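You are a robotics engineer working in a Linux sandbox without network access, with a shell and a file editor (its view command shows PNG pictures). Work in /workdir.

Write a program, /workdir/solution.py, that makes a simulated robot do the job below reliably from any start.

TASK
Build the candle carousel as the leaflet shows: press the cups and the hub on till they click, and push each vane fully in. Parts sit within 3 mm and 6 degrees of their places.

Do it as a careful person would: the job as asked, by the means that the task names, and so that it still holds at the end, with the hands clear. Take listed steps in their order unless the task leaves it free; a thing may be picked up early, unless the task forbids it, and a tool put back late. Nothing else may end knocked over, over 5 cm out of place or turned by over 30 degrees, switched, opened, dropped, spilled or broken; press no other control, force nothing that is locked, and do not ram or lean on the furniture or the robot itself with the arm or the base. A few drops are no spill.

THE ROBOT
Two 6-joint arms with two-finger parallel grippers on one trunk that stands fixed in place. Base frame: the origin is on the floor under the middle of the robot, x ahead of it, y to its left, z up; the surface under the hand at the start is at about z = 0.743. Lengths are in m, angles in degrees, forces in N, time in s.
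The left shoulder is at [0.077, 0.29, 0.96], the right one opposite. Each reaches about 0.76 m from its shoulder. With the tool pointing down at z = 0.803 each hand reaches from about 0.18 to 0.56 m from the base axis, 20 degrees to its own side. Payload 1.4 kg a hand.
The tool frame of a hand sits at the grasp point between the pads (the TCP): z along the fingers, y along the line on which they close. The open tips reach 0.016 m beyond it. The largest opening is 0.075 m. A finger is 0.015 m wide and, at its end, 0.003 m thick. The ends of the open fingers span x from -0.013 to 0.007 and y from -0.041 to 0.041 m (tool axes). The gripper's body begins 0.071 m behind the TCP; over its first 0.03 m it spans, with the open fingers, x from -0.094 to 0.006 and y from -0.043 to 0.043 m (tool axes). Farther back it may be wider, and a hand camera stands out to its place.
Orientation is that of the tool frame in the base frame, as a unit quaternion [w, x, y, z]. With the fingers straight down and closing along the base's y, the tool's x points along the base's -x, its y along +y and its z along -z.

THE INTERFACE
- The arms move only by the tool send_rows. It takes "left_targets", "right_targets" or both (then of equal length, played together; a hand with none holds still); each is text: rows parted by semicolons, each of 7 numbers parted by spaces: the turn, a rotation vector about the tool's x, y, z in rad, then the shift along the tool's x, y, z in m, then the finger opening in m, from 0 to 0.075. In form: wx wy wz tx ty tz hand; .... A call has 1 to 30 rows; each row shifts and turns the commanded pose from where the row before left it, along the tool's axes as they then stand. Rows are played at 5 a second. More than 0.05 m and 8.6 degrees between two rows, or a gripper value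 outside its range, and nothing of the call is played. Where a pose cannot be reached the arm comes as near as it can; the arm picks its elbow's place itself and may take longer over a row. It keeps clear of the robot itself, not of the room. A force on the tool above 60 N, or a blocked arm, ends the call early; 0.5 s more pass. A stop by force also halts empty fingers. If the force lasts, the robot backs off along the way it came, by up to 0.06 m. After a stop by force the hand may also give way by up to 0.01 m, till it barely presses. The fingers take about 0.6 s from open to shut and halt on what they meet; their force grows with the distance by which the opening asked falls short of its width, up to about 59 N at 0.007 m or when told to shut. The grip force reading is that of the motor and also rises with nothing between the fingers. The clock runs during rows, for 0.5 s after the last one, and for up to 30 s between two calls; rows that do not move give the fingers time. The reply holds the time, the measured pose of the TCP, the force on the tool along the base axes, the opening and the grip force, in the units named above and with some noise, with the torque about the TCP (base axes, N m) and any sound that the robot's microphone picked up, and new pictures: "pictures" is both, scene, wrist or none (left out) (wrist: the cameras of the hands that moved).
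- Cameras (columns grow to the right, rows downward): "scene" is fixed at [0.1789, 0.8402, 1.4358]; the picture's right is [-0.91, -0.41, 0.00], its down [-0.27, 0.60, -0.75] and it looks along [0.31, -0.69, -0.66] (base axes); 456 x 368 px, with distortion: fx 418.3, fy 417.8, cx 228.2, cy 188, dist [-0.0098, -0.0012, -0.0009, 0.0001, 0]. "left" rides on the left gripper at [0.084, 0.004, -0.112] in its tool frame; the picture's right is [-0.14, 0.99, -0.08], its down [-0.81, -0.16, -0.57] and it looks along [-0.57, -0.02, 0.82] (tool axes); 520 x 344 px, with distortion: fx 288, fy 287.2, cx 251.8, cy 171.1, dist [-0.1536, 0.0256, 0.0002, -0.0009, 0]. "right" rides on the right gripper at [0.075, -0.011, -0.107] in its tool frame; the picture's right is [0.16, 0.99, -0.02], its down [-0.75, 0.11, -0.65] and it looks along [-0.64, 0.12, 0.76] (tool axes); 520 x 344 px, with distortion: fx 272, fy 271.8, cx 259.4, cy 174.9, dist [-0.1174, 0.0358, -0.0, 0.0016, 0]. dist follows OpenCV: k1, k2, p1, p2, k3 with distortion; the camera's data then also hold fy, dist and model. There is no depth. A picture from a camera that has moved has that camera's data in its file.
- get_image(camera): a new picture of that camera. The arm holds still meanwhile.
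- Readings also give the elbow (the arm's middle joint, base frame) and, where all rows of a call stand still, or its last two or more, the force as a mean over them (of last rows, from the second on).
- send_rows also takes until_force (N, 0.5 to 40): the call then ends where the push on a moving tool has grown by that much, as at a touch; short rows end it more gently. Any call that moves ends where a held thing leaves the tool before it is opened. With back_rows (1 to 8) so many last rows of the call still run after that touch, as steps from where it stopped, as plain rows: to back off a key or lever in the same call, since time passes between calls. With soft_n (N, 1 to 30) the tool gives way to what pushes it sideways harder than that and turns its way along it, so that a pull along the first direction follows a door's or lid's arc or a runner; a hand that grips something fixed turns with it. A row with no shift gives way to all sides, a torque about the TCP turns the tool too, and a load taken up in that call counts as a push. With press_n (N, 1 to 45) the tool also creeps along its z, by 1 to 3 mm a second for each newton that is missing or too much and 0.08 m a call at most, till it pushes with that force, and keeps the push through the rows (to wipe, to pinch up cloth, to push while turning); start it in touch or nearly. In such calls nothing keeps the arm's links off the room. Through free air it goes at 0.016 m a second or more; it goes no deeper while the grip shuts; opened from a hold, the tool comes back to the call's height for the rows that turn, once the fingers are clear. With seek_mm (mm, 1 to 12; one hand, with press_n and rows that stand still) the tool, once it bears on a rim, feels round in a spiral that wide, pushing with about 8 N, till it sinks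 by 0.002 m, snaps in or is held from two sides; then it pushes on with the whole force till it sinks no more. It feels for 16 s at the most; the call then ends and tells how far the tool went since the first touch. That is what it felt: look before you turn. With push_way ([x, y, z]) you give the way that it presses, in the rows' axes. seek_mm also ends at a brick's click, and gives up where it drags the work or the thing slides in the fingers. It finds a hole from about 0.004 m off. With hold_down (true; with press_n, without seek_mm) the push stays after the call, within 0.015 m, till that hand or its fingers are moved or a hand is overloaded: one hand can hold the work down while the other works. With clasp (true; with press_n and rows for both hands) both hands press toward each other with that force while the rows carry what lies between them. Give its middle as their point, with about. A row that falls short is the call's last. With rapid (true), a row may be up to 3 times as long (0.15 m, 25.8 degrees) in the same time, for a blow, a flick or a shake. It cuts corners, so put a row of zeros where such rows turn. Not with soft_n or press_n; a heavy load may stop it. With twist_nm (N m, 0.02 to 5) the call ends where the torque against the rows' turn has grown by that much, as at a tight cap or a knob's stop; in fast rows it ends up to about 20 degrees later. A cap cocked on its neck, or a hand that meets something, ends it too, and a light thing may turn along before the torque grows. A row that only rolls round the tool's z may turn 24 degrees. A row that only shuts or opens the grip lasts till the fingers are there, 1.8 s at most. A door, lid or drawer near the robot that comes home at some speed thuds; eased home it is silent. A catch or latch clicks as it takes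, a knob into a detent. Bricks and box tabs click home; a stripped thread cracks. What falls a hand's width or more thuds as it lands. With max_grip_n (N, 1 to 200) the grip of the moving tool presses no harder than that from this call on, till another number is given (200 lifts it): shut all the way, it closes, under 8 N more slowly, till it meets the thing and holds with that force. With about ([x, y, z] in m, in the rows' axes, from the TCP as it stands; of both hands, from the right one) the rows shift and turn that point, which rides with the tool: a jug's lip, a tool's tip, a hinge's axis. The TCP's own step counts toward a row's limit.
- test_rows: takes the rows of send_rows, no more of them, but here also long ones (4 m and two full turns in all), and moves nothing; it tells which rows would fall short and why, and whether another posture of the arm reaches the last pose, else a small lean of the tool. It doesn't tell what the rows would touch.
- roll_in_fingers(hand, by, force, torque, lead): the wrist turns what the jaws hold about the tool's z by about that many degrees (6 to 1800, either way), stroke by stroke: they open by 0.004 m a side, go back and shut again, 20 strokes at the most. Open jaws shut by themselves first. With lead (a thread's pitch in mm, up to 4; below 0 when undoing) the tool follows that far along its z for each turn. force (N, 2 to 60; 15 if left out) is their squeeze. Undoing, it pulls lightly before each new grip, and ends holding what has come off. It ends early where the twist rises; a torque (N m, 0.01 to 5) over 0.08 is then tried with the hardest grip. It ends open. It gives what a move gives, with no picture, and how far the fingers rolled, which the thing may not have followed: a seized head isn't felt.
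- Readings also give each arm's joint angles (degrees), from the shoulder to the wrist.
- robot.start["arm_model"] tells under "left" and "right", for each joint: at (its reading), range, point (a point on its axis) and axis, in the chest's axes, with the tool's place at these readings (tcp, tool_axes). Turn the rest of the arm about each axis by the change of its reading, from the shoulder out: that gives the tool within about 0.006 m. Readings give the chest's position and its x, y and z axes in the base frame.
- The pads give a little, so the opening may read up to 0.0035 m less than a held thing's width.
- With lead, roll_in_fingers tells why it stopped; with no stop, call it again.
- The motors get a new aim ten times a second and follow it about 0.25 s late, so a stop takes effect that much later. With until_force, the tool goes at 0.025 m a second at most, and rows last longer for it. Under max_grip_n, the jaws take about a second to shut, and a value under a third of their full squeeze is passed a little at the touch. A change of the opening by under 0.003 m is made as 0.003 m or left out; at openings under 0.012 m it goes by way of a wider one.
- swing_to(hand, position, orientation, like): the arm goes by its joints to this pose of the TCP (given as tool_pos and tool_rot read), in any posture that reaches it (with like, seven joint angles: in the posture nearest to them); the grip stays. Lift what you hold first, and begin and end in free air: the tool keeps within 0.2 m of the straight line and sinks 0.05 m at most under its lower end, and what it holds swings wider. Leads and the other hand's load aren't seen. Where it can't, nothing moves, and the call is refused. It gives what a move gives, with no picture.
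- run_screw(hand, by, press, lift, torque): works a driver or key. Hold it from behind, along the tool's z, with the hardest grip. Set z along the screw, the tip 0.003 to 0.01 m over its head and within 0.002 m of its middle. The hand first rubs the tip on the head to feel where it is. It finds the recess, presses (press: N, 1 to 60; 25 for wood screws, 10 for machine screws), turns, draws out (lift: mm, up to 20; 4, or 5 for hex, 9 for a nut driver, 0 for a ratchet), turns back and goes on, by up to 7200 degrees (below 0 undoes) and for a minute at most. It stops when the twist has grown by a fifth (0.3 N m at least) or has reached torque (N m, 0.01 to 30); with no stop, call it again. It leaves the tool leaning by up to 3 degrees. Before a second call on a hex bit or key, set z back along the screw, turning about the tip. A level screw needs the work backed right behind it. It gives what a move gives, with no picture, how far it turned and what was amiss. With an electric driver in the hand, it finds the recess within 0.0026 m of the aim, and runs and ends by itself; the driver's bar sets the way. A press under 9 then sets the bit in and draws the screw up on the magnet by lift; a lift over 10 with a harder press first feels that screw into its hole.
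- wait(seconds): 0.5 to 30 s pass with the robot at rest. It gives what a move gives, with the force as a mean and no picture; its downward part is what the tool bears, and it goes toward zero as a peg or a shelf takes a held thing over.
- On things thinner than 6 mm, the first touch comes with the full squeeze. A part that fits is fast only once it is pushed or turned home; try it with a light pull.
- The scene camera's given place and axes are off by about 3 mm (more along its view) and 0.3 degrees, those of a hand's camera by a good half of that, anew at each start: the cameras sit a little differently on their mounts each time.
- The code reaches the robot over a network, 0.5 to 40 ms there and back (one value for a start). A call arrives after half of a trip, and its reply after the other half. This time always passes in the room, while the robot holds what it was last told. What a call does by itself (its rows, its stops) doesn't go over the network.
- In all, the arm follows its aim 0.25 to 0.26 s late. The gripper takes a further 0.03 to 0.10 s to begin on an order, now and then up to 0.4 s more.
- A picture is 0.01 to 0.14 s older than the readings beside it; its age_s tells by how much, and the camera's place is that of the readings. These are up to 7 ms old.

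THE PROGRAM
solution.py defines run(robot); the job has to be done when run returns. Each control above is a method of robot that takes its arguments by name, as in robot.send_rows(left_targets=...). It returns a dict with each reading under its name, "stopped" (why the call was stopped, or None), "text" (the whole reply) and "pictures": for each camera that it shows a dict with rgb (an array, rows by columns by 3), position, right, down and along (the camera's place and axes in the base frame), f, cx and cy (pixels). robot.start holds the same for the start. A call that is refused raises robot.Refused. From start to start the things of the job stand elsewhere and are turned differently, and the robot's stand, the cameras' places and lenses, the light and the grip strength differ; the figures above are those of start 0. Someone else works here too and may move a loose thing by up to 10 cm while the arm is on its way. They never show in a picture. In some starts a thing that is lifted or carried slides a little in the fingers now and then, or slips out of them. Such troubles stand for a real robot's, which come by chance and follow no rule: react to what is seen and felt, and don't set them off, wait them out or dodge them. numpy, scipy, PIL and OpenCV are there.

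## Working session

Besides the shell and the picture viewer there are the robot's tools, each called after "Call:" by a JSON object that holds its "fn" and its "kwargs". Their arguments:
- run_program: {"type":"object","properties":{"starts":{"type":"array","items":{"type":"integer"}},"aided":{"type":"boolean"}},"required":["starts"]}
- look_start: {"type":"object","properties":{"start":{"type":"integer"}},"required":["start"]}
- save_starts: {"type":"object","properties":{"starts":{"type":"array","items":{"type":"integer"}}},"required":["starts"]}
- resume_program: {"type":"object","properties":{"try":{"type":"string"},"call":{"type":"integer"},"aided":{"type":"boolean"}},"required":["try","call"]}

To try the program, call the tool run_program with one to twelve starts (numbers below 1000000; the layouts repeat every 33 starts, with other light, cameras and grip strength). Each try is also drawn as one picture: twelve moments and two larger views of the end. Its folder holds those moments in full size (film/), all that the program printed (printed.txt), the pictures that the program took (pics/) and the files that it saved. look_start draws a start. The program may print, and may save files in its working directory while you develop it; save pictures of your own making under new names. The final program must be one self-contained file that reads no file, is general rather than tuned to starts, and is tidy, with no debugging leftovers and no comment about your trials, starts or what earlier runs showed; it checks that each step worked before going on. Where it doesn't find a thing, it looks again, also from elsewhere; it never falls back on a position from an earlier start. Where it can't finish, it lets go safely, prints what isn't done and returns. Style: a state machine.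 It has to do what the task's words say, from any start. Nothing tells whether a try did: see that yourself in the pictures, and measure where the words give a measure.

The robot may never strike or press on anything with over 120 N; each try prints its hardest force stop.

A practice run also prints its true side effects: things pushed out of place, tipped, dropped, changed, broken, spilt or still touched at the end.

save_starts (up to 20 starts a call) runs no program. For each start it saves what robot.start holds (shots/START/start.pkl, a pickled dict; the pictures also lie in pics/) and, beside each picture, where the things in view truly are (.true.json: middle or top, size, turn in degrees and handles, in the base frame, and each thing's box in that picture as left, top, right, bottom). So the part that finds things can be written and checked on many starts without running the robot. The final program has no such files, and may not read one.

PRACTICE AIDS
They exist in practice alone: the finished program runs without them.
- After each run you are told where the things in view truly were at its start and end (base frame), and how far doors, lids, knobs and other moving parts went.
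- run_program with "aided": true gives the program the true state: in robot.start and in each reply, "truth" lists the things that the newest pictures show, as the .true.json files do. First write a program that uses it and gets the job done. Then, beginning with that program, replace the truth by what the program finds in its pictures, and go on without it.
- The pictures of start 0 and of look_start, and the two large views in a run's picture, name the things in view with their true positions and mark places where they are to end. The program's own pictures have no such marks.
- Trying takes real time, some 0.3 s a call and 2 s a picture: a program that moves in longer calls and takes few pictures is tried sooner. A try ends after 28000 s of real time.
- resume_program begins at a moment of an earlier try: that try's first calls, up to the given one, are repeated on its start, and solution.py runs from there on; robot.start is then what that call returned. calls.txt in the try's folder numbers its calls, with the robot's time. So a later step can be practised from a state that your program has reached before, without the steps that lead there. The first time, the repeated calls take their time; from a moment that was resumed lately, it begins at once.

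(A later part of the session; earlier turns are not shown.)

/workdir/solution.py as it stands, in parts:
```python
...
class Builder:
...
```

```bash
cd /workdir && cat src/d_arm.py && cat dev/hook.py
```

```text
# ---------------------------------------------------------------------------
# Driving the arms. Poses are true ones; only an arm's aim and read_tool are in the motors' terms.
# ---------------------------------------------------------------------------

STIFFNESS = np.array([80, 80, 80, 10, 10, 10])
FRICTION_LAG = np.array([0.15, 0.31, 0.16, 0.16, 0.19, 0.16]) * DEG
GIVE = 0.22 * MM
WIDE_OPEN = 0.075
PINCH = np.array([3, 0, 14]) * MM
HAND_PIECES = [Piece(corners / MM) for corners in (FINGER_TIP, FINGER_ROOT, PALM)]
ROOT_SKIN = HAND_PIECES[1].skin(9 * MM)
FINGER_SKIN = np.r_[FINGER_TIP, HAND_PIECES[0].skin(5 * MM), ROOT_SKIN]
LINK_BALLS = [(6, np.mgrid[-86:0:12, -36:37:12, -79:-78].reshape(3, -1).T * MM, 14),
              (6, np.linspace((-44, 0, -105), (-44, 0, -190), 6) * MM, 32), (6, [(-0.08, 0, -0.1)], 20),
              (3, np.linspace((74, 0, 45), (74, 0, 80), 3) * MM, 40), (3, np.linspace((0, 0, 0), (50, 0, 50), 3) * MM, 40),
              (2, np.linspace((0, 0, 45), (245, 0, 60), 9) * MM, 40)]


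def hand_hides(tool, width, points, eye):
    points, eye = carry(inverse(tool), points), carry(inverse(tool), eye)
    hidden = HAND_PIECES[2].hides(points, eye)
    for piece, way in itertools.product(HAND_PIECES[:2], (1, -1)):
        hidden |= piece.hides(points * (1, way, 1) - EY * width / 2, eye * (1, way, 1) - EY * width / 2)
    return hidden


def line(start, goal, step):
    count = int(max(length(goal[:3, 3] - start[:3, 3]), 0.15 * length(rotvec_of(goal @ inverse(start)))) / step) + 1
    return np.array([between(start, goal, k / count) for k in range(count + 1)])


def strokes(size, count, turning):
    """Shifts to and fro in the xy plane, which turn by an angle each row and grow to this size."""
    steps = np.arange(count)
    return ring(turning * steps, np.interp(steps, (0, count - 5, count - 1), (0.25, 1, 0)) * size * np.sin(0.8 * steps))


class Setback(Exception):
    """A step did not work; the scene has to be looked at anew."""


class Arm:
    def __init__(self, robot, side, arms):
        self.robot, self.side, self.arms = robot, side, arms
        self.calibration = Calibration(side)
        self.angles, self.play, self.trim = None, np.zeros(6), np.zeros(6)
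        self._note(robot.start)
        self.aim, self.adrift, self.opening = self.read_tool, True, WIDE_OPEN
        self.held, self.hold, self.claims = None, None, []
        self.sounds, self.pushing = "", 0.0
        picture = robot.start["pictures"][side]
        self.lens = carry(inverse(self.read_tool), picture["position"])

    @property
    def other(self):
        return next(arm for arm in self.arms if arm is not self)

    @property
    def tool(self):
        return self.calibration.correction(self.angles, self.play) @ self.read_tool

    @property
    def posture(self):
        return self.calibration.posture(self.tool)[0]

    def bearing(self, place):
        return heading(place - shoulder(self.side))

    def reaches(self, poses, margin=2 * DEG):
        return self.calibration.posture(np.asarray(poses))[1] > margin

    def balls(self, width):
        """Balls that cover the arm: the link, centre and radius of each."""
        camera = self.lens + (0.006, 0, -0.012)
        groups = [(6, (FINGER_SKIN + EY * width / 2) * (1, way, 1), 0.5) for way in (1, -1)]
        groups += [(6, [camera], 20), (6, np.linspace((-0.015, 0, -0.125), camera, 10), 12)] + LINK_BALLS
        return [np.concatenate(column) for column in zip(*[
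            (np.full(len(centres), link), centres, np.full(len(centres), radius * MM)) for link, centres, radius in groups])]

    def balls_at(self, posture):
        links, centres, radii = self.balls(self.width)
        frames = self.calibration.frames(posture)[links]
        return np.einsum("nij,nj->ni", frames[:, :3, :3], centres) + frames[:, :3, 3], radii

    def hides(self, points, eye):
        if length(carry(self.tool, self.lens) - eye) < 0.02:
            return np.zeros(len(points), bool)
        return hand_hides(self.tool, self.width, points, eye)

    def _note(self, reply):
        w, x, y, z = reply[self.side + "_tool_rot"]
        self.read_tool = pose(reply[self.side + "_tool_pos"], Rotation.from_quat([x, y, z, w]).as_rotvec())
        before, self.angles = self.angles, posture_for(self.side, self.read_tool)[0]
        if before is not None:
            self.play = np.clip(self.play + (self.angles - before) / (0.135 * DEG), -1, 1)
        self.width = reply[self.side + "_gripper_width"]
        self.force = np.array(reply.get(self.side + "_mean force", reply[self.side + "_contact_force"]))

    def _call(self, name, **arguments):
        try:
            reply = getattr(self.robot, name)(**arguments)
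        except self.robot.Refused as refusal:
            self.adrift = self.other.adrift = True
            raise Setback(f"{name} was refused: {refusal}") from refusal
        for arm in self.arms:
            arm._note(reply)
            if arm.held:
                arm.held.pose = arm.tool @ arm.hold
        self.sounds += " ".join(str(value) for key, value in reply.items() if key == "heard")
        return reply

    def relax(self):
        """Aim at the place where the tool is. This makes the aim known again after a stop, unless the robot refuses it."""
        self.aim = self.read_tool
        x, y, z, w = Rotation.from_matrix(self.aim[:3, :3]).as_quat()
        with contextlib.suppress(Setback):
            self._call("swing_to", hand=self.side, position=self.aim[:3, 3].tolist(), orientation=[w, x, y, z])
            self.adrift = False

    def _rows(self, postures):
        if self.adrift:
            self.relax()
        rows = []
        for goal in tool_at(self.side, postures):
            start, step = self.aim, inverse(self.aim) @ goal
            count = int(max(length(step[:3, 3]) / 0.048, length(rotvec_of(step)) / (8.3 * DEG))) + 1
            for k in range(count):
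                step = inverse(self.aim) @ between(start, goal, (k + 1) / count)
                row = np.r_[rotvec_of(step), step[:3, 3], self.opening].round(4)
                self.aim = self.aim @ pose(row[3:6], row[:3])
                rows.append(" ".join(f"{value:.4f}" for value in row))
        return rows

    def drive(self, *postures, **options):
        """Play a list of motor postures, one a row. A second list is played by the other arm meanwhile."""
        self.pushing = 0.0
        rows = {arm.side: arm._rows(each) for arm, each in zip((self, self.other), postures)}
        for first in range(0, len(rows[self.side]), 30):
            reply = self._call("send_rows", **{side + "_targets": "; ".join(rows[side][first:first + 30]) for side in rows}, **options)
            trouble = reply["stopped"] or next((key for key in reply if "out of reach" in key), None)
            if trouble:
                self.adrift = self.other.adrift = True
                raise Setback(trouble)

    def stay(self, rows, **options):
        if self.adrift:
            self.relax()
        self.drive([posture_for(self.side, self.aim)[0]] * rows, **options)

    def leads(self, postures, force=np.zeros(3)):
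        """Motor postures for true ones; each joint is led by what its friction and a push with this force take."""
        ways = np.clip(np.diff(postures, axis=0, prepend=[self.posture]) / (0.18 * DEG), -1, 1)
        motors = [self.calibration.motor_angles(posture, way) for posture, way in zip(postures, ways)]
        return motors + FRICTION_LAG * ways + self.trim + self.bend(postures, force)

    def follow(self, postures, force=np.zeros(3)):
        self.drive(self.leads(postures, force))

    def glide(self, goal, step=12 * MM):
        """Move the tool on a straight line."""
        self.follow(self.calibration.posture(line(self.tool, goal, step)[1:])[0])

    def settle(self, goal, within=1.0 * MM, tries=7):
        """Bring the fingertips, or the end of what they hold, to the goal more closely than friction lets one move do."""
        point = self.hold[:3, 3] if self.held else PINCH
        for attempt in range(tries):
            self.glide(goal)
            if length(carry(self.tool, point) - carry(goal, point)) < within + 0.15 * MM * attempt:
                return
            self.trim = np.clip(self.trim + 0.3 * (self.calibration.posture(goal)[0] - self.posture), -DEG, DEG)

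    def bend(self, posture, force=-EZ):
        """How far beyond their places the joints must aim for the fingertips to push with this force."""
        frames = link_frames(self.side, posture)
        levers = (frames[..., 6:, :, :] @ pose(PINCH))[..., :3, 3] - frames[..., :6, :3, 3]
        return np.cross(joint_axes(frames), levers) @ force / STIFFNESS

    def rub(self, at, force, shifts):
        """Keep up a light push while the tool is drawn aside by one shift a row."""
        self.follow(self.calibration.posture(pose(shifts) @ at)[0], force)

    def lasting_push(self, posture):
        """The force with which the arm can go on pushing down without counting as blocked."""
        ahead = inverse(tool_at(self.side, posture)) @ tool_at(self.side, posture + 35 * self.bend(posture))
        angle = Rotation.from_matrix(ahead[..., :3, :3]).magnitude()
        return 35 / np.maximum(length(ahead[..., :3, 3]) / 0.195, angle / (37 * DEG))

    def push(self, at, forces, rocking=0.0):
        """Push down with one force a row, while a torque of the given size circles to work the part in."""
        posture = self.calibration.posture(at)[0]
        torques = ring(0.8 * np.arange(len(forces)), rocking) @ joint_axes(link_frames(self.side, posture)).T
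        self.drive(self.calibration.motor_angles(posture, self.play) + np.outer(forces, self.bend(posture)) + torques / STIFFNESS)
        self.pushing = forces[-1]

    def ease(self):
        """Take the load off the tool without moving it."""
        for _ in range(2):
            self.drive([self.angles] * 2)

    def fingers(self, opening):
        self.opening = float(np.clip(opening, 0, WIDE_OPEN))
        self.stay(4)

    def shut(self, squeeze, rows=8):
        self.opening = 0.0
        self.stay(rows, max_grip_n=squeeze)

    def spread(self):
        """Empty fingers open wide with the next move, out of the camera's way."""
        self.opening = self.opening if self.held else WIDE_OPEN

    def look(self):
        self.stay(1)
        return View(self.robot.get_image(camera=self.side)["pictures"][self.side], self)


import pickle, time, sys, traceback
np.set_printoptions(precision=1, suppress=True, linewidth=200)
OUT = open('dev.txt', 'w'); VF = open('views.pkl', 'wb'); NOW = dict(t=0, calls=0, views=0)
def say(*a): _print(*a, file=OUT, flush=True)
_print = print
def print(*a): _print(*a); say('##', *a)
def snapshot(B): return [(p.kind, p.pose, p.scale, p.seat and (B.parts.index(p.seat.base), p.seat.base.seats.index(p.seat))) for p in B.parts]
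def vanes(T):
    T = T.get('things') if isinstance(T, dict) else T
    if not T: return
    at = lambda t: np.array(t['centre']) * 1000
    c = [at(t) for t in T if 'hub' in t['name']] or [at(t) for t in T if 'spindle' in t['name']]; V = [at(t) - c[0] for t in T if c and 'vane' in t['name'] and at(t)[2] > 900 and length((at(t) - c[0])[:2]) < 85]
    if len(V) >= 4:
        for _ in range(3):
            V = np.array(V); h = np.arctan2(V[:, 1], V[:, 0]); r = length(V[:, :2]); e = wrap(h - h[0], 60 * DEG)
            V = V - [*np.linalg.lstsq(np.c_[-np.sin(h), np.cos(h), r], e * r, rcond=None)[0][:2], 0]
        V = list(V)
    if V: say('      true vanes t%.0f' % NOW['t'], 'hub' * any('hub' in t['name'] for t in T), *['%.0f:%.1f' % (heading(v) / DEG, length(v[:2]) - 65.6 * NOW['B'].bench.scale) for v in sorted(V, key=heading)])
def look(self):
    self.stay(1); r = self.robot.get_image(camera=self.side); v = View(r['pictures'][self.side], self); v.truth = r.get('truth'); v.number = NOW['views']; NOW['views'] += 1; NOW['calls'] += 1
    d = {k: x for k, x in v.__dict__.items() if k not in ('colour', 'free', 'calibration', 'rgb')}; d['side'] = self.side; d['parts'] = snapshot(NOW['B'].bench)
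    d['other'] = (self.other.tool, self.other.width); pickle.dump(d, VF); VF.flush(); return v
Arm.look = look
_call = Arm._call
def call(self, name, **a):
    r = _call(self, name, **a); NOW['t'] = r['time_s']; NOW['calls'] += 1
    odd = {k: v for k, v in r.items() if k not in self.robot.start and 'mean' not in k and 'allow' not in k and k not in ('truth', 'stops so far')}
    if odd: say('   !!', r['time_s'], odd)
    return r
Arm._call = call
_fit = fit
def fit(doubts, views, *a, **k):
    who = sys._getframe(1).f_code.co_name; before = [p.pose for p in doubts]; s = _fit(doubts, views, *a, **k)
    if who in ('confirm', 'measure', 'sight', 'check_hold', 'roll_call') or (who == 'likeness' and s[0] < 0.36 and sys._getframe(3).f_code.co_name in ('confirm', 'look')) or (who == 'find_standing' and NOW['views'] > 28):
        say('      fit', who, [v.number for v in views], *['%s %.2f %s %s' % (p.kind, x, (p.pose - b)[:3, 3] * 1000, rotvec_of(p.pose @ inverse(b)) / DEG) for p, b, x in zip(doubts, before, s)])
    return s
_push = Arm.push
def push(self, at, forces, rocking=0.0):
    _push(self, at, forces, rocking); say('      push %.0f %.1f left %.1f' % (max(forces), rocking, NOW['B'].way_left() * 1000), self.force)
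Arm.push = push
_follow_turn = follow_turn
def follow_turn(part, views, others):
    b = part.pose; _follow_turn(part, views, others)
    if part.seats: say('      turn', part.kind, '%.1f' % (rotvec_of(part.pose @ inverse(b))[2] / DEG))
def wrap_state(name):
    f = getattr(Builder, name)
    def g(self):
        NOW['B'] = self; B = self.bench
        if name == 'choose':
            pickle.dump(dict(parts=snapshot(B), cals={a.side: a.calibration.values for a in B.arms}, site=self.planner.site, **{k: getattr(B, k) for k in ('clutter', 'table', 'scale', 'borders', 'rails')}), open('state_%d.pkl' % NOW['calls'], 'wb'))
        n = f(self); x = ''
        if name == 'choose' and n == self.prod: x = 'PRODS ' + ' '.join('+'.join('%s%.0f' % (p.arm.side[0], heading(p.vane.seat.outward) / DEG) for p in t) for t in self.job.goal)
        elif name == 'choose' and n == self.approach:
            j = self.job; T = j.part.pose @ j.grip.tool; G = j.goal.pose if j.manner == 'carry' else T if j.manner == 'prod' else j.goal[1] if j.manner == 'rake' else j.goal
            x = 'JOB %s %s %s %s -> %s%s pitch %.0f cost %.1f' % (j.manner, j.arm.side, j.part.kind, j.part.place * 1000, G[:3, 3] * 1000, ' turn %.0f' % (rotvec_of(G @ inverse(j.part.pose))[2] / DEG) if j.manner in ('slide', 'twirl') else '', np.arccos(np.clip(-T[2, 2], -1, 1)) / DEG, j.grip.cost)
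        elif name == 'grasp': x = 'width %.1f of %.1f' % (self.arm.width * 1000, self.job.grip.width * 1000)
        elif name == 'approach': x = 'miss %s' % ((inverse(self.part.pose @ self.job.grip.tool) @ self.arm.tool)[:3, 3] * 1000)
        elif name == 'audit': x = str(np.array([p.seat.way_left(p) for p in B.all('vane') if p.seat]) * 1000) + str(np.array([heading(p.seat.outward) for p in B.all('vane') if p.seat]) / DEG)
        elif name in ('search', 'survey'): x = 'parts %d' % len(B.parts)
        elif name == 'carry': D = self.arm.hold @ self.job.grip.tool; x = 'hold %s %s' % ((carry(D, PINCH) - PINCH) * 1000, rotvec_of(D) / DEG)
        elif name in ('sight', 'align', 'insert', 'press', 'slide_in', 'lower'): x = rel(self)
        say(('' if name == 'choose' else '  ') + name, 't%.0f c%d' % (NOW['t'], NOW['calls']), x); return n
    g.__name__ = name; setattr(Builder, name, g)
def rel(b):
    S = b.seat.pose @ b.spin; D = inverse(S) @ b.part.pose; R = np.eye(3) if b.part.kind == 'vane' else S[:3, :3]
    return 'rel %s %s' % (R @ D[:3, 3] * 1000, R @ rotvec_of(D) / DEG)
_measure = Builder.measure
def measure(self, *a): s = _measure(self, *a); say('    seen', rel(self)); return s
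Builder.measure = measure
_sway, _rub = Builder.sway, Builder.rub
def sway(self): r = rel(self); s = _sway(self); say('    sway %.1f' % (s * 1000), r); return s
def rub(self): r = rel(self); _rub(self); say('    rub', r, rel(self))
Builder.sway, Builder.rub = sway, rub
_audit = Builder.audit
def audit(self):
    if 'truth' in self.bench.arms[0].robot.start: say('   scene'); vanes(self.bench.arms[0].robot.get_image(camera='scene').get('truth')); NOW['calls'] += 1
    return _audit(self)
Builder.audit = audit
for name in 'survey search choose approach grasp slide lift carry set_down sight align insert press slide_in lower roll_call twirl back_out release review inspect recover finish audit rake prod regrip'.split():
    if hasattr(Builder, name): wrap_state(name)
def resume(robot, path):
    S = pickle.load(open('/workdir/runs/' + path, 'rb')); robot.start['pictures'] = {s: robot.get_image(camera=s)['pictures'][s] for s in SIDES}; b = NOW['B'] = Builder(robot); B = b.bench
    for A in B.arms: A.calibration.adopt(S['cals'][A.side]); A.opening = min(A.width, WIDE_OPEN)
    B.parts = [Part(*p[:3]) for p in S['parts']]; b.planner.site = S['site']; b.tours = 1; B.foot = B.all('foot')[0]; B.unseen_height = 0.0
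    for p, q in zip(B.parts, S['parts']):
        if q[3]: p.seat = B.parts[q[3][0]].seats[q[3][1]]; p.seat.part = p
    for k in ('clutter', 'table', 'scale', 'borders', 'rails'): setattr(B, k, S[k])
    survey = b.survey
    def first(): b.survey = survey; return b.choose
    b.survey = first; return b
```

```bash
cd /workdir && cat src/g_bench.py && cat src/c_parts.py | sed -n 1,200p
```

```text
# ---------------------------------------------------------------------------
# The bench: what is known of the scene, and moving and looking in it.
# ---------------------------------------------------------------------------

REST = np.array([20, -12, 10, 65, 0, 0]) * DEG
TOUR = np.array([(-30, -25, 35, 40, -10, 30), (-35, 5, 5, 70, -5, -10), (-45, 25, -5, 65, 10, 20), (-50, 30, -20, 76, 35, -70),
                 (-35, 5, 20, 65, 20, -70), (-30, -15, 20, 70, 25, -70), (0, -20, 30, 70, -35, -75), (0, 5, 0, 70, -10, 10),
                 (-5, 0, 20, 75, 30, 35), (10, -20, 15, 75, 0, 55), (25, -20, 30, 65, -20, 75), (50, 10, 0, 70, -35, 50),
                 (40, 0, 5, 76, -25, -15), (30, -10, 45, 20, 10, -45)]) * DEG
GAZE = unit(np.array([-0.33, 0, 0.94]))
USUAL_TABLE = 0.743
TRAVEL_HEIGHT = 0.11


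def mirrored(arm, posture):
    return posture * np.where(np.array(JOINT_AXES) == 1, 1, SIDES[arm.side])


def grid(low, high, step):
    return combinations(*(np.arange(a, b + step / 2, step) for a, b in zip(low, high))).T


class Bench:
    def __init__(self, robot):
        self.arms = []
        self.arms += [Arm(robot, side, self.arms) for side in SIDES]
        self.foot, self.parts, self.clutter = None, [], np.zeros((1, 3))
        self.table, self.scale = USUAL_TABLE, None
        self.unseen_height = 0.09
        self.borders, self.rails = None, None
        self.random = np.random.default_rng(0)

    def all(self, kind):
        return [part for part in self.parts if part.kind == kind]

    def loose(self, *kinds):
        return [part for part in self.parts if part.kind in kinds and not part.seat]

    def astray(self):
        return [part for part in self.parts if part.missed > 1]

    def besides(self, part):
        return [thing for thing in self.parts + self.arms if thing is not part]

    def free_seats(self, kind):
        return [seat for part in self.foot.family() for seat in part.seats if seat.kind == kind and not seat.part]

    def undone(self):
        """How many parts of each kind are still to be fitted, in the leaflet's order."""
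        counts = {kind: fitting.count - len(self.all(kind)) + len(self.loose(kind)) for kind, fitting in FITTINGS.items()}
        return {kind: count for kind, count in counts.items() if count}

    def next_kind(self):
        return next(iter(self.undone()), None)

    def resting(self, without=()):
        return [part for part in self.parts if part not in without and all(part is not arm.held for arm in self.arms)]

    def points(self, without=()):
        return np.concatenate([self.clutter] + [part.skin() for part in self.resting(without)])

    def inside(self, places):
        """How far the places lie within the patch of table over which the kit was spread."""
        return -(places[..., :2] @ self.borders[:, :2].T + self.borders[:, 2]).max(-1)

    def space(self, arm, without=(), alone=False):
        return Space(arm, self.table + self.unseen_height - 3 * MM, self.table + TRAVEL_HEIGHT, self.resting(without),
                     self.clutter, [mirrored(arm.other, REST)] if alone else [arm.other.posture, *arm.other.claims])

    def go(self, arm, posture):
        arm.trim = np.zeros(6)
        arm.follow(self.space(arm).route(arm.posture, posture))

    def move(self, arm, goal):
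        if not arm.reaches(goal, 0):
            raise Setback("a pose is out of reach")
        self.go(arm, arm.calibration.posture(goal)[0])

    def rise(self, arm, height):
        arm.glide(self.space(arm).above(arm.tool, height))

    def rest(self, arm):
        if abs(arm.posture - mirrored(arm, REST)).max() > 3 * DEG:
            self.go(arm, mirrored(arm, REST))

    def showing(self, part, views):
        """Those of the views in which the part should be well seen."""
        return [view for view in views if length(part.middle() - view.eye) < 0.6 and len(outline_of(part, view, self.besides(part))[0]) >= 25]

    def likeness(self, part, views):
        return likeness(part.kind, part.pose, part.scale, views, self.besides(part))

    def look(self, arm):
        """A view from where the arm is. Counts for each loose part how many views in a row have failed to show it."""
        view = arm.look()
        for part in self.resting():
            if not part.seat and self.showing(part, [view]):
                part.missed = part.missed + 1 if self.likeness(part, [view]) < 0.25 else 0
        return view

    def viewpoints(self, arm, points, apart_from, distance, slope):
        """Poses of the hand for seeing the points from another side than the given views do, the best first."""
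        target = points.mean(0)
        yaws, pitches, extras = combinations(np.arange(-90, 91, 15) * DEG, np.arange(0, 61, 10) * DEG, (0, 0.04, 0.09, 0.16, 0.25, 0.36))
        poses = hand_pose(target, arm.bearing(target) + yaws, pitches) @ pose(-arm.lens - np.outer(distance + extras, GAZE))
        sights = poses[:, :3, :3] @ GAZE
        costs = 4 * extras + 0.6 * abs(np.arcsin(-sights[:, 2]) - slope) + 0.05 * abs(yaws)
        costs += np.max([(sights @ unit(target - view.eye)) ** 2 for view in apart_from] or [0], 0)
        space, queue = self.space(arm), sorted((costs[number], number, False) for number in np.flatnonzero(arm.reaches(poses, 4 * DEG)))
        while queue:
            cost, number, checked = heapq.heappop(queue)
            if checked:
                yield poses[number]
            elif space.gap(poses[number]) > 20 * MM:
                hidden = [thing.hides(points, carry(poses[number], arm.lens)) for thing in self.parts + [arm.other]]
                heapq.heappush(queue, (cost + 2 * np.any(hidden, 0).mean(), number, True))

    def look_at(self, arm, points, apart_from=(), distance=0.25, slope=50 * DEG):
        """A list with a view of the points, or an empty one if the arm can get none."""
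        for at in itertools.islice(self.viewpoints(arm, np.atleast_2d(points), apart_from, distance, slope), 0, 30, 10):
            try:
                self.move(arm, at)
            except NoWay:
                continue
            return [self.look(arm)]
        return []

    def tour(self, wander):
        """Views of the whole table from many postures of both arms."""
        views = []
        for arm in self.arms:
            self.rest(arm.other)
            arm.spread()
            for posture in TOUR[::int(SIDES[arm.side])]:
                posture = mirrored(arm, posture) + wander * self.random.uniform(-1, 1, 6) * (1, 0, 0, 0.5, 1, 2)
                if not self.parts or self.space(arm).gaps([posture])[0] > 20 * MM:
                    self.go(arm, posture)
                    views.append(arm.look())
        return views

    def get_bearings(self, overview):
        """Calibrate the arms, find the foot, which tells the table's height and the kit's size, and then the other parts."""
        marks, misfit = calibrate(overview.views, [arm.calibration for arm in self.arms])
        for self.foot in find_standing("foot", 1, overview, self.table, None, []) if misfit < 2 else ():
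            self.parts, self.table, self.scale = [self.foot], self.foot.place[2], self.foot.scale
            for kind in ("spindle", "candle", "fir", "hub", "vane", "cup"):
                floor = self.table + RAIL_HEIGHT * self.scale * (kind == "vane")
                self.parts += find_standing(kind, FITTINGS[kind].count, overview, floor, self.scale, self.parts)
            self.map_surroundings(marks)

    def find_foot(self, overview):
        """Find the foot again, with all that it carries, if it has been moved. Tells whether its place is known."""
        if self.foot in self.astray():
            for found in find_standing("foot", 1, overview, self.table, self.scale, self.resting(self.foot.family())):
                self.foot.pose, self.foot.missed = nudged(self.foot.pose, found.place - self.foot.place), 0
                for part in self.foot.family():
                    follow_turn(part, nearest_views(overview.views, part.place, 4), self.parts)
        return self.foot not in self.astray()

    def nearest_arms(self, place):
        return sorted(self.arms, key=lambda arm: length(place - shoulder(arm.side)) + bool(arm.held))

    def look_around(self, arm, place, distance, slopes):
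        views = []
        self.rest(arm.other)
        arm.spread()
        for slope in slopes:
            views += self.look_at(arm, place, views, distance, slope * DEG)
        return views

    def trace(self, kind, overview):
        """Add a part that has strayed, if the overview and then closer looks show one. Tells whether they did."""
        scene = self.table, self.scale, self.resting(), self.free_seats(kind)
        for guess in find_strayed(kind, overview, *scene)[:2]:
            place = guess.middle()
            views = self.look_around(self.nearest_arms(place)[0], place, 0.2, (65, 40, 40)) + nearest_views(overview.views, place, 3)
            for part in find_strayed(kind, Overview(views, place[:2] - 0.13, place[:2] + 0.13), *scene):
                self.parts.append(part)
                self.note_seat(part, views)
                return True
        return False

    def note_seat(self, part, views):
        """Count a part as fitted if the views show it in a seat."""
        for seat in self.free_seats(part.kind):
            if length(part.place - seat.pose[:3, 3]) < 25 * MM and not FITTINGS[part.kind].clicks:
                fit({seat.base: freedoms((4, 4, 1), (0, 0, 3))}, views, self.besides(seat.base))
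                if length(part.place - seat.pose[:3, 3]) < (14 if part.kind == "vane" else 5) * MM:
                    part.seat, seat.part = seat, part
                    return

    def map_surroundings(self, marks):
        """Note the patch of table in use, the vanes' ribbed rest, and the marks seen on other things."""
        kit = np.concatenate([part.skin()[::3] for part in self.parts])
        self.borders = ConvexHull(kit[:, :2]).equations
        marks = marks[(marks[:, 2] > self.table) & (cKDTree(kit[:, :2]).query(marks[:, :2])[0] > 20 * MM)]
        marks = marks[(cKDTree(marks).query(marks, 3)[0][:, 2] < 40 * MM) & (self.inside(marks) < 0) & (marks[:, 0] > 0.2)]
        clouds = [self.clutter, marks]
        vanes = self.all("vane")
        if vanes:
            frame = pose(self.table * EZ, EZ * heading(np.mean([vane.pose[:3, 0] for vane in vanes], 0)))
            tabs = carry(inverse(frame), [vane.place for vane in vanes])[:, :2]
            low, high = tabs.min(0) - (0.01, 0.04), tabs.max(0) + (0.1 * self.scale + 0.015, 0.04)
            ribs = itertools.product(np.add.outer(tabs[:, 0], RAILS * self.scale).ravel(), np.arange(low[1], high[1], 3 * MM))
            clouds += [carry(frame, grid([*low, MM], [*high, MM], 10 * MM)), carry(frame, [(x, y, RAIL_HEIGHT) for x, y in ribs])]
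            self.rails = frame, tabs[:, 1].min(), tabs[:, 1].max()
        self.clutter = np.concatenate(clouds)

    def confirm(self, part, views, doubt):
        """Refine the part's pose, and make sure that the newest view shows it there."""
        tilt, small = 2 * (tilt_of(part.pose) > 10 * DEG), part.kind in ("cup", "candle", "fir")
        fit({part: freedoms((doubt, doubt, 1.5), (tilt, tilt, max(tilt, 0.7 * doubt * (not small))), 0.025 * small)}, views, self.besides(part))
        part.scale = self.scale
        newest = self.showing(part, views)[-1:]
        if newest and self.likeness(part, newest) < 0.33:
            self.miss(part)
        self.check()

    def miss(self, part):
        (self.foot if part.seat else part).missed = 2

    def unseat(self, part):
        part.seat.part = part.seat = None
        self.miss(part)

    def check(self):
        for part in self.astray():
            raise Setback(f"a {part.kind} is not where it was")


# ---------------------------------------------------------------------------
# The kit's parts, each made of convex pieces, and how they are fitted to pictures.
# ---------------------------------------------------------------------------

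def redness(colour):
    return (colour[..., 0] - colour[..., 1]) / (colour[..., 0] + colour[..., 1] + 10)


def greenness(colour):
    return -redness(colour)


def yellowness(colour):
    return (colour[..., 1] - colour[..., 2]) / (colour[..., 1] + colour[..., 2] + 10)


def lightness(colour):
    return 0.5 * np.log(colour.sum(-1) + 30)


def darkness(colour):
    return -lightness(colour)


class Piece:
    """A convex body or a flat face. Its cue is a measure of colour that is higher on it than beside it."""

    def __init__(self, corners, cue=None, weight=1.0, facing=None):
        self.corners, self.cue, self.weight, self.facing = np.array(corners, float) * MM, cue, weight, facing
        self.planes = np.unique(ConvexHull(self.corners).equations.round(6), axis=0) if facing is None else None

    def hides(self, points, eye):
        start = points @ self.planes[:, :3].T + self.planes[:, 3] + 0.3 * MM
        rate = (eye - points) @ self.planes[:, :3].T + 1e-12
        cross = -start / rate
        return np.where(rate < 0, cross, 0).max(1) < np.where(rate > 0, cross, 1).min(1)

    def skin(self, step=2.5 * MM):
        low, high = self.corners.min(0), self.corners.max(0)
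        axes = [np.linspace(a, b, int((b - a) / step) + 2) for a, b in zip(low, high)]
        grid = np.stack(np.meshgrid(*axes), -1).reshape(-1, 3)
        outside = grid @ self.planes[:, :3].T + self.planes[:, 3]
        gap, face = outside.max(1), outside.argmax(1)
        return (grid - gap[:, None] * self.planes[face, :3])[abs(gap) < step / 2]


def turned(*profile, at=(0, 0, 0)):
    """The corners of a round body, from its (radius, height) pairs in mm."""
    count = 4 * int(2.5 * np.sqrt(max(radius for radius, _ in profile)))
    return np.concatenate([ring(np.arange(count) * 2 * np.pi / count, radius, height) for radius, height in profile]) + at


def slab(outline, *heights):
    return [(x, y, z) for z in heights for x, y, *_ in outline]


STUDS = ring(np.arange(4) * 90 * DEG, 90, 18)
PEGS = ring(np.arange(3) * 120 * DEG, 43, 8)
SLOT_SLANT = 35 * DEG
SLOTS = [turn(EZ, a) @ pose((36, 0, 14), EX * SLOT_SLANT) for a in np.arange(6) * 60 * DEG]
HEXAGON = ring((np.arange(6) + 0.5) * 60 * DEG, 41.57)
BLADE = [(x, y * way) for x, y in [(22, 8), (86, 22), (96, 19), (100, 11)] for way in (1, -1)]
TAB = [(x, y * way) for x, y in [(0, 6.5), (2, 8), (22, 8)] for way in (1, -1)]

SHAPES = {
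    "foot": [Piece(turned((112, 0), (112, 14), (108.3, 18)), darkness, 0.6), Piece(turned((10.8, 18), (10.8, 23.6)), yellowness),
             Piece(turned((2.7, 23.6), (2.7, 73), (1.7, 74)))]
            + [Piece(turned((2.7, 0), (2.7, 6), (2.1, 7), at=stud), yellowness, 2.0) for stud in STUDS],
    "cup": [Piece(turned((11, 0), (11, 12)), yellowness, 0.7), Piece(turned((18, 12), (18, 13)), yellowness),
            Piece(turned((11.5, 13), (11.5, 28)), None, 0.7), Piece(turned((9.7, 28)), darkness, 0.7, EZ),
            Piece(turned((3.3, 0)), darkness, 3.0, -EZ)],
    "candle": [Piece(turned((8.2, 0), (9, 1), (9, 60), (4.3, 68.2)), redness)],
    "spindle": [Piece(turned((62, 0), (62, 8)), None, 0.5), Piece(turned((62, 8)), facing=EZ), Piece(turned((9, 8), (9, 188), (7.5, 190))),
                Piece(turned((3.9, 190), (3.9, 203), (2.8, 204.2)))]
               + [Piece(turned((2.5, 0), (2.5, 7), (1.8, 8), at=peg), yellowness, 2.0) for peg in PEGS],
    "fir": [Piece(turned((9, 0), (9, 12.1)), None, 0.5), Piece(turned((14.5, 12.1), (14.5, 21.2), (8.8, 30.5)), greenness),
            Piece(turned((12.1, 30.5), (5.8, 43.6)), greenness), Piece(turned((8.5, 43.6), (0.9, 61.7)), greenness)],
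    "hub": [Piece(slab(HEXAGON, 0, 28), None, 0.5), Piece(slab(HEXAGON, 28), facing=EZ),
            Piece(turned((11, 28), (11, 44), (8.9, 49.3), (3, 52.4)), redness)]
           + [Piece(carry(slot, slab([(0, -7.8), (0, 7.8)], -2.3, 2.3)), darkness, 2.0, slot[:3, 0]) for slot in SLOTS],
    "vane": [Piece(slab(outline, -2, 2), None, 0.5) for outline in (BLADE, TAB)]
            + [Piece(slab(outline, z), lightness, 1.0, EZ * np.sign(z)) for outline in (BLADE, TAB) for z in (-2, 2)],
}
SKINS = {kind: np.concatenate([p.skin() for p in pieces if p.planes is not None]) for kind, pieces in SHAPES.items()}

RESTING_TILTS = {"cup": (0, 60, 112, 180), "candle": (0, 90), "spindle": (0,), "fir": (0, 105), "hub": (0, 90), "vane": (0,)}


def resting_pose(kind, tilt, scale):
    """The pose of a part that lies tilted so, with its middle over the origin."""
    skin = carry(turn(EY, tilt), SKINS[kind]) * scale
    return pose([*-skin.mean(0)[:2], -skin[:, 2].min()], EY * tilt)


Fitting = namedtuple("Fitting", "count base places outward depth clicks")
FITTINGS = {
    "cup": Fitting(4, "foot", pose(STUDS), EZ, 7, True),
    "candle": Fitting(4, "cup", [pose(14 * EZ)], EZ, 14, False),
    "spindle": Fitting(1, "foot", [pose(24 * EZ)], EZ, 50, False),
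    "fir": Fitting(3, "spindle", pose(PEGS), EZ, 8, False),
    "hub": Fitting(1, "spindle", [pose(190 * EZ)], EZ, 14, True),
    "vane": Fitting(6, "hub", SLOTS @ pose(-20.4 * EX), EX, 20.4, False),
}


class Seat:
    """The place for a part on another one, or (with no base) on the table."""

    def __init__(self, kind, base, local):
        self.kind, self.base, self.local, self.part = kind, base, local, None

    @property
    def pose(self):
        return self.base.pose @ nudged(self.local, self.local[:3, 3] * (self.base.scale * MM - 1)) if self.base else self.local

    @property
    def outward(self):
        return self.pose[:3, :3] @ FITTINGS[self.kind].outward if self.base else EZ

    @property
    def depth(self):
        return FITTINGS[self.kind].depth * self.base.scale * MM if self.base else 0.0

    @property
    def mouth(self):
        return self.pose[:3, 3] + self.outward * self.depth

    def way_left(self, part):
        return (part.place - self.pose[:3, 3]) @ self.outward

    @property
    def axes(self):
        """Two directions across the mouth and the one out of it, as rows."""
        across = unit(np.cross(self.outward, self.pose[:3, 1]))
        return np.array([across, np.cross(self.outward, across), self.outward])

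    @property
    def entrance(self):
        """Points that have to be seen to bring a part in."""
        return self.mouth + ring(range(6), 7 * MM, 4 * MM) @ self.axes


class Part:
    def __init__(self, kind, at, scale):
        self.kind, self._pose, self.scale = kind, at, scale
        self.seat, self.missed, self.shifts = None, 0, 0
        self.seats = [Seat(name, self, local) for name, fitting in FITTINGS.items() if fitting.base == kind for local in fitting.places]

    @property
    def pose(self):
        return self._pose

    @pose.setter
    def pose(self, at):
        for rider in self.riders():
            rider.pose = at @ inverse(self._pose) @ rider.pose
        self._pose = at

    def riders(self):
        return [seat.part for seat in self.seats if seat.part]

    def family(self):
        return [self] + [member for rider in self.riders() for member in rider.family()]

    @property
    def place(self):
        return self.pose[:3, 3]

    @property
    def fallen(self):
        return bool(tilt_of(self.pose) > 20 * DEG)

    def point(self, local):
        """Where a point of the part's drawing (in metres) is."""
        return carry(self.pose, np.asarray(local) * self.scale)

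    def middle(self):
        return self.point(SKINS[self.kind].mean(0))

    def skin(self):
        return self.point(SKINS[self.kind])

    def hides(self, points, eye):
        points, eye = (carry(inverse(self.pose), p) / self.scale for p in (points, eye))
        hidden, along = np.zeros(len(points), bool), unit(eye - points)
        for piece in SHAPES[self.kind]:
            centre = piece.corners.mean(0)
            near = length(np.cross(centre - points, along)) < length(piece.corners - centre).max()
            if piece.planes is not None and near.any():
                hidden[near] |= piece.hides(points[near], eye)
        return hidden


def outline_of(part, view, others=(), spacing=3.0):
    """The visible points of the part's outlines: places, pixels, outward normals and piece numbers."""
    found = [(np.zeros((0, 3)), np.zeros((0, 3)), np.zeros(0, int))]
    for number, piece in enumerate(SHAPES[part.kind]):
        corners = part.point(piece.corners)
```

```bash
cd /workdir && cat dev/x7.py; cat dev/ed.py; cat dev/cr.py; cat dev/pc.py
```

```text
def peek(b, tag):
    A = b.bench.arms[0]; T = []; at = lambda t: np.array(t['centre']) * 1000
    for cam in ('scene', 'left', 'right'):
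        U = A.robot.get_image(camera=cam).get('truth'); U = U.get('things') if isinstance(U, dict) else U
        T += [u for u in U if all(u['centre'] != t['centre'] for t in T)]
        if sum('vane' in t['name'] and at(t)[2] > 900 for t in T) >= len(b.bench.all('hub')[0].riders()) and any('spindle' in t['name'] for t in T): break
    for n in ('spindle', 'foot'):
        NOW[n] = ([t for t in T if n in t['name']] + [NOW.get(n)])[0]; T.append(NOW[n])
    sp = [t for t in T if 'spindle' in t['name']]; f = [at(t) for t in T if 'foot' in t['name']][0]; c = 2 * at(sp[0]) - f
    V = sorted([(at(t) - c, t) for t in T if 'vane' in t['name'] and at(t)[2] > 900], key=lambda x: heading(x[0]))
    out = [length(v[:2]) - 65.6 * b.bench.scale for v, t in V]
    say('PEEK %-10s t%.1f' % (tag, NOW['t']), (at(sp[0]) - f)[:2], 'z%.0f y%.0f |' % (at(sp[0])[2], sp[0]['yaw']), *['%.0f: %.1f z%.0f t%d y%.0f,' % (heading(v) / DEG, o, at(t)[2], t['tilt'], t['yaw']) for (v, t), o in zip(V, out)])
    return {int(heading(v) / DEG): o for (v, t), o in zip(V, out)}

for name in ('twirl', 'release', 'review', 'approach'):
    def make(f):
        def g(self):
            n = f(self)
            if self.job.manner == 'twirl': peek(self, f.__name__)
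            return n
        g.__name__ = f.__name__; return g
    setattr(Builder, name, make(getattr(Builder, name)))
def run(robot):
    b = resume(robot, '054_start114/state_1340.pkl'); b.jobs = MOST_JOBS - 16; b.run()
def sub(f,a,b):
    f='/workdir/src/'+[n for n in __import__('os').listdir('/workdir/src') if n.startswith(f+'_')][0]
    s=open(f).read(); assert s.count(a)==1,(f,a,s.count(a)); open(f,'w').write(s.replace(a,b))
def cut(f,a,b,new):
    """replace from the start of a up to (not including) b; b=None: to the end"""
    f='/workdir/src/'+[n for n in __import__('os').listdir('/workdir/src') if n.startswith(f+'_')][0]
    s=open(f).read(); assert s.count(a)==1,(f,a,s.count(a)); i=s.index(a); j=len(s) if b is None else s.index(b,i+1); open(f,'w').write(s[:i]+new+s[j:])
# cr.py RUN: per-slot creep timeline
from lib import *
import re
def timeline(run):
    R=Run(run); L=open(R.dir+'/dev.txt').read().split('\n'); k=R.S['scale']
    lab={}; pend=[]; job=''
    for l in L:
        m=re.match(r'\s+fit \w+ \[([\d, ]+)\]',l)
        if m: pend+=[int(x) for x in m[1].split(',')]
        m=re.match(r'\s*(\w+) t(\d+) c(\d+) ?(.*)',l)
        if m:
            for v in pend: lab.setdefault(v,m[1]+' t'+m[2])
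            pend=[]
    out=[]
    for i,m in enumerate(R.meta):
        T=m['truth']; T=T.get('things') if isinstance(T,dict) else T
        sp=[t for t in T if 'spindle' in t['name']]
        if not sp: continue
        c=np.array(sp[0]['centre'])*1000; hub=[t for t in T if 'hub' in t['name']]
        V=[t for t in T if 'vane' in t['name'] and t['centre'][2]>.9 and length(np.array(t['centre'][:2])*1000-c[:2])<65.6*k+19 and abs(wrap((t['yaw']-heading(np.array(t['centre'][:2])*1000-c[:2])/DEG),180))<6]
        if not V: continue
        P=np.array([t['centre'][:2] for t in V])*1000; Y=np.array([t['yaw'] for t in V])*DEG
        Y=Y+np.pi*(np.einsum('ij,ij->i',ring(Y)[:,:2],P-c[:2])<0)
        Y=Y-wrap(Y-Y[0],60*DEG)+wrap(Y-Y[0],60*DEG).mean()
        N=ring(Y+np.pi/2)[:,:2]; c0=np.array(hub[0]['centre'][:2])*1000 if hub else c[:2]; w=1 if hub else .3
        cc=np.linalg.lstsq(np.r_[N,w*np.eye(2)],np.r_[(N*P).sum(1),w*c0],rcond=None)[0]
        out.append((i,lab.get(i,''),sp[0]['yaw'],hub[0]['yaw'] if hub else None,Y/DEG,length(P-cc)-65.6*k))
    return out,k
if __name__=='__main__':
  for run in sys.argv[1:]:
    out,k=timeline(run); hs=[wrap(h-s,360) for _,_,s,h,_,_ in out if h is not None]
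    off=np.median(hs) if hs else (out[-1][4][0]-out[-1][2]); print(run,'k %.3f'%k,'hub yaw known' if hs else 'hub yaw unknown'); last=np.full(6,np.nan); prev=''
    for i,l,s,h,Y,r in out:
        now=last.copy(); now[np.round((Y-s-off)/60).astype(int)%6]=r
        if np.nanmax(abs(np.nan_to_num(now,nan=-9)-np.nan_to_num(last,nan=-9)))>1.6 and np.nanmax(now)<17.5:
            print('%4d %-18s yaw %4.0f '%(i,l or '('+prev+')',wrap(s+off,360)),' '.join('%5.1f'%x if x==x else '    .' for x in now)); last=now
        prev=l or prev
# planning of the cups only
from pl import *
for s in map(int,sys.argv[1:]):
    B=bench_of(s); u=B.undone; B.undone=lambda: {k:v for k,v in u().items() if k=='cup'}
    P=Planner(B); P.prod=lambda V: None; play(s,B,P)
```

```bash
cd /workdir && cat > dev/x8.py <<'EOF'

def run(robot):
    b = Builder(robot); u = b.bench.undone
    b.bench.undone = lambda: {k: v for k, v in u().items() if k == 'cup'}
    b.audit = b.finish; b.run()
EOF
cat src/*.py dev/hook.py dev/x8.py > solution.py && python -c "import solution" && echo ok
```

```text
ok
```

Call:
{"fn": "run_program", "kwargs": {"starts": [122,124,101,105], "aided": true}}

```text
start 122: the program ran to its end; ended at 872 s after 582 calls; force stops 1, the hardest at 60 N; side effects: none; picture: runs/059_start122/film.png
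truly, at the start (base frame, m): carousel foot middle [0.549, 0.023, 0.777], turned -88.0 degrees; carousel spindle middle [0.629, -0.233, 0.843], turned -159.0 degrees; little fir middle [0.453, 0.531, 0.771], turned -173.0 degrees; little fir middle [0.355, -0.147, 0.771], turned 169.0 degrees; little fir middle [0.418, 0.415, 0.771], turned 157.0 degrees; red candle middle [0.737, 0.007, 0.774], turned -28.0 degrees; red candle middle [0.457, -0.151, 0.774], turned 21.0 degrees; red candle middle [0.356, -0.219, 0.774], turned 82.0 degrees; red candle middle [0.402, 0.563, 0.774], turned 90.0 degrees; fan vane middle [0.545, 0.37, 0.756], turned -82.0 degrees; fan vane middle [0.603, 0.378, 0.756], turned -82.0 degrees; fan vane middle [0.661, 0.386, 0.756], turned -82.0 degrees; fan vane middle [0.562, 0.243, 0.756], turned -82.0 degrees; fan vane middle [0.62, 0.251, 0.756], turned -82.0 degrees; fan vane middle [0.678, 0.258, 0.756], turned -82.0 degrees; candle cup middle [0.335, 0.043, 0.754], turned 174.0 degrees
truly, at the end (base frame, m): carousel foot middle [0.411, -0.019, 0.777], turned -67.0 degrees; carousel spindle middle [0.629, -0.233, 0.843], turned -159.0 degrees; little fir middle [0.453, 0.531, 0.771], turned -173.0 degrees; little fir middle [0.355, -0.147, 0.771], turned 169.0 degrees; little fir middle [0.418, 0.415, 0.771], turned 157.0 degrees; red candle middle [0.737, 0.007, 0.774], turned -28.0 degrees; red candle middle [0.457, -0.151, 0.774], turned 21.0 degrees; red candle middle [0.356, -0.219, 0.774], turned 82.0 degrees; red candle middle [0.402, 0.563, 0.774], turned 90.0 degrees; fan vane middle [0.545, 0.37, 0.756], turned -82.0 degrees; fan vane middle [0.603, 0.378, 0.756], turned -82.0 degrees; fan vane middle [0.661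, 0.386, 0.756], turned -82.0 degrees; fan vane middle [0.562, 0.243, 0.756], turned -82.0 degrees; fan vane middle [0.62, 0.251, 0.756], turned -82.0 degrees; fan vane middle [0.678, 0.258, 0.756], turned -82.0 degrees; candle cup middle [0.327, 0.014, 0.773], turned 175.0 degrees
The cup did not go home; trying again.
A cup is fitted.
Setback in 'approach': a cup is not where it was
A cup is fitted.
Setback in 'press': stopped in row 6 (left hand): the force on the tool passed its limit at 60 N (the readings are from after the stop); the commanded pose is now the measured one
The cup did not go home; trying again.
A cup is fitted.
Setback in 'sight': left hand out of reach, approached as far as the arm can
Setback in 'sight': left hand out of reach, approached as far as the arm can
The cup did not go home; trying again.
The cup did not go home; trying again.
A cup is fitted.
The carousel is built.

start 124: the program ran to its end; ended at 831 s after 608 calls; force stops 0; side effects: none; picture: runs/059_start124/film.png
truly, at the start (base frame, m): carousel foot middle [0.628, -0.062, 0.775], turned -94.0 degrees; carousel spindle middle [0.654, -0.325, 0.836], turned 109.0 degrees; little fir middle [0.424, 0.224, 0.769], turned -72.0 degrees; little fir middle [0.516, -0.336, 0.769], turned -61.0 degrees; little fir middle [0.496, 0.144, 0.769], turned -87.0 degrees; red candle middle [0.482, 0.3, 0.772], turned -16.0 degrees; red candle middle [0.637, -0.214, 0.772], turned -23.0 degrees; red candle middle [0.36, -0.177, 0.772], turned 59.0 degrees; red candle middle [0.381, -0.493, 0.772], turned -126.0 degrees; fan vane middle [0.579, 0.297, 0.757], turned -96.0 degrees; fan vane middle [0.64, 0.291, 0.757], turned -96.0 degrees; fan vane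 middle [0.701, 0.284, 0.757], turned -96.0 degrees; fan vane middle [0.565, 0.172, 0.757], turned -96.0 degrees; fan vane middle [0.627, 0.166, 0.757], turned -96.0 degrees; candle cup middle [0.403, -0.294, 0.753], turned -23.0 degrees; candle cup middle [0.358, -0.101, 0.753], turned 119.0 degrees
truly, at the end (base frame, m): carousel foot middle [0.44, -0.08, 0.775], turned -149.0 degrees; carousel spindle middle [0.654, -0.325, 0.836], turned 109.0 degrees; little fir middle [0.424, 0.224, 0.769], turned -72.0 degrees; little fir middle [0.516, -0.336, 0.769], turned -61.0 degrees; little fir middle [0.496, 0.144, 0.769], turned -87.0 degrees; red candle middle [0.482, 0.3, 0.772], turned -16.0 degrees; red candle middle [0.637, -0.214, 0.772], turned -23.0 degrees; red candle middle [0.36, -0.177, 0.772], turned 59.0 degrees; red candle middle [0.381, -0.493, 0.772], turned -126.0 degrees; fan vane middle [0.579, 0.297, 0.757], turned -96.0 degrees; fan vane middle [0.64, 0.291, 0.757], turned -96.0 degrees; fan vane middle [0.701, 0.284, 0.757], turned -96.0 degrees; fan vane middle [0.565, 0.172, 0.757], turned -96.0 degrees; fan vane middle [0.627, 0.166, 0.757], turned -96.0 degrees; fan vane middle [0.688, 0.159, 0.757], turned -96.0 degrees; candle cup middle [0.358, -0.06, 0.771], turned 25.0 degrees
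A cup is fitted.
A cup is fitted.
The cup did not go home; trying again.
A cup is fitted.
The cup did not go home; trying again.
The cup did not go home; trying again.
The cup did not go home; trying again.
The cup did not go home; trying again.
A cup is fitted.
The carousel is built.

start 101: the program ran to its end; ended at 1087 s after 741 calls; force stops 0; side effects: none; picture: runs/059_start101/film.png
truly, at the start (base frame, m): carousel foot middle [0.541, -0.006, 0.77], turned -59.0 degrees; carousel spindle middle [0.702, -0.21, 0.834], turned -30.0 degrees; little fir middle [0.348, -0.013, 0.764], turned -100.0 degrees; little fir middle [0.335, 0.467, 0.764], turned -26.0 degrees; little fir middle [0.407, -0.216, 0.764], turned 100.0 degrees; red candle middle [0.503, -0.345, 0.767], turned -61.0 degrees; red candle middle [0.307, 0.418, 0.767], turned -96.0 degrees; red candle middle [0.495, -0.181, 0.767], turned 128.0 degrees; red candle middle [0.324, -0.057, 0.767], turned -178.0 degrees; fan vane middle [0.456, 0.336, 0.75], turned -74.0 degrees; fan vane middle [0.518, 0.353, 0.75], turned -74.0 degrees; fan vane middle [0.58, 0.371, 0.75], turned -74.0 degrees; fan vane middle [0.489, 0.218, 0.75], turned -74.0 degrees; fan vane middle [0.551, 0.236, 0.75], turned -74.0 degrees; fan vane middle [0.613, 0.253, 0.75], turned -74.0 degrees; candle cup middle [0.441, -0.302, 0.747], turned 102.0 degrees
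truly, at the end (base frame, m): carousel foot middle [0.477, -0.095, 0.77], turned -62.0 degrees; carousel spindle middle [0.702, -0.21, 0.834], turned -30.0 degrees; little fir middle [0.348, -0.013, 0.764], turned -100.0 degrees; little fir middle [0.335, 0.467, 0.764], turned -26.0 degrees; little fir middle [0.407, -0.216, 0.764], turned 100.0 degrees; red candle middle [0.503, -0.345, 0.767], turned -61.0 degrees; red candle middle [0.307, 0.418, 0.767], turned -96.0 degrees; red candle middle [0.319, 0.068, 0.767], turned 168.0 degrees; red candle middle [0.324, -0.057, 0.767], turned -178.0 degrees; fan vane middle [0.456, 0.336, 0.75], turned -74.0 degrees; fan vane middle [0.518, 0.353, 0.75], turned -74.0 degrees; fan vane middle [0.58, 0.371, 0.75], turned -74.0 degrees; fan vane middle [0.489, 0.218, 0.75], turned -74.0 degrees; fan vane middle [0.551, 0.236, 0.75], turned -74.0 degrees; fan vane middle [0.613, 0.253, 0.75], turned -74.0 degrees; candle cup middle [0.393, -0.069, 0.766], turned 145.0 degrees
The cup did not go home; trying again.
The cup did not go home; trying again.
The cup did not go home; trying again.
The cup did not go home; trying again.
A cup is fitted.
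Setback in 'approach': a cup is not where it was
The cup did not go home; trying again.
The cup did not go home; trying again.
The cup did not go home; trying again.
The cup did not go home; trying again.
The cup did not go home; trying again.
A cup is fitted.
A cup is fitted.
A cup is fitted.
The carousel is built.

start 105: the program ran to its end; ended at 651 s after 435 calls; force stops 0; side effects: none; picture: runs/059_start105/film.png
truly, at the start (base frame, m): carousel foot middle [0.574, -0.13, 0.777], turned -102.0 degrees; carousel spindle middle [0.715, -0.39, 0.844], turned 179.0 degrees; little fir middle [0.362, 0.156, 0.771], turned -105.0 degrees; little fir middle [0.373, -0.407, 0.771], turned -55.0 degrees; little fir middle [0.387, 0.344, 0.771], turned 80.0 degrees; red candle middle [0.529, -0.334, 0.774], turned -158.0 degrees; red candle middle [0.377, 0.206, 0.774], turned -50.0 degrees; red candle middle [0.504, -0.414, 0.774], turned 113.0 degrees; red candle middle [0.349, -0.522, 0.774], turned 63.0 degrees; fan vane middle [0.571, 0.263, 0.756], turned -104.0 degrees; fan vane middle [0.634, 0.247, 0.756], turned -104.0 degrees; fan vane middle [0.696, 0.231, 0.756], turned -104.0 degrees; fan vane middle [0.54, 0.144, 0.756], turned -104.0 degrees; fan vane middle [0.603, 0.128, 0.756], turned -104.0 degrees; fan vane middle [0.665, 0.112, 0.756], turned -104.0 degrees; candle cup middle [0.391, -0.042, 0.754], turned -62.0 degrees
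truly, at the end (base frame, m): carousel foot middle [0.416, -0.119, 0.777], turned -72.0 degrees; carousel spindle middle [0.715, -0.39, 0.844], turned 179.0 degrees; little fir middle [0.362, 0.156, 0.771], turned -105.0 degrees; little fir middle [0.373, -0.407, 0.771], turned -55.0 degrees; little fir middle [0.387, 0.344, 0.771], turned 80.0 degrees; red candle middle [0.529, -0.334, 0.774], turned -158.0 degrees; red candle middle [0.377, 0.206, 0.774], turned -50.0 degrees; red candle middle [0.504, -0.414, 0.774], turned 113.0 degrees; red candle middle [0.349, -0.522, 0.774], turned 63.0 degrees; fan vane middle [0.571, 0.263, 0.756], turned -104.0 degrees; fan vane middle [0.634, 0.247, 0.756], turned -104.0 degrees; fan vane middle [0.696, 0.231, 0.756], turned -104.0 degrees; fan vane middle [0.54, 0.144, 0.756], turned -104.0 degrees; fan vane middle [0.603, 0.128, 0.756], turned -104.0 degrees; candle cup middle [0.457, -0.037, 0.773], turned 46.0 degrees; candle cup middle [0.375, -0.2, 0.773], turned 130.0 degrees
Setback in 'sight': left hand out of reach, approached as far as the arm can
Setback in 'sight': left hand out of reach, approached as far as the arm can
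A cup is fitted.
A cup is fitted.
A cup is fitted.
A cup is fitted.
The carousel is built.
```

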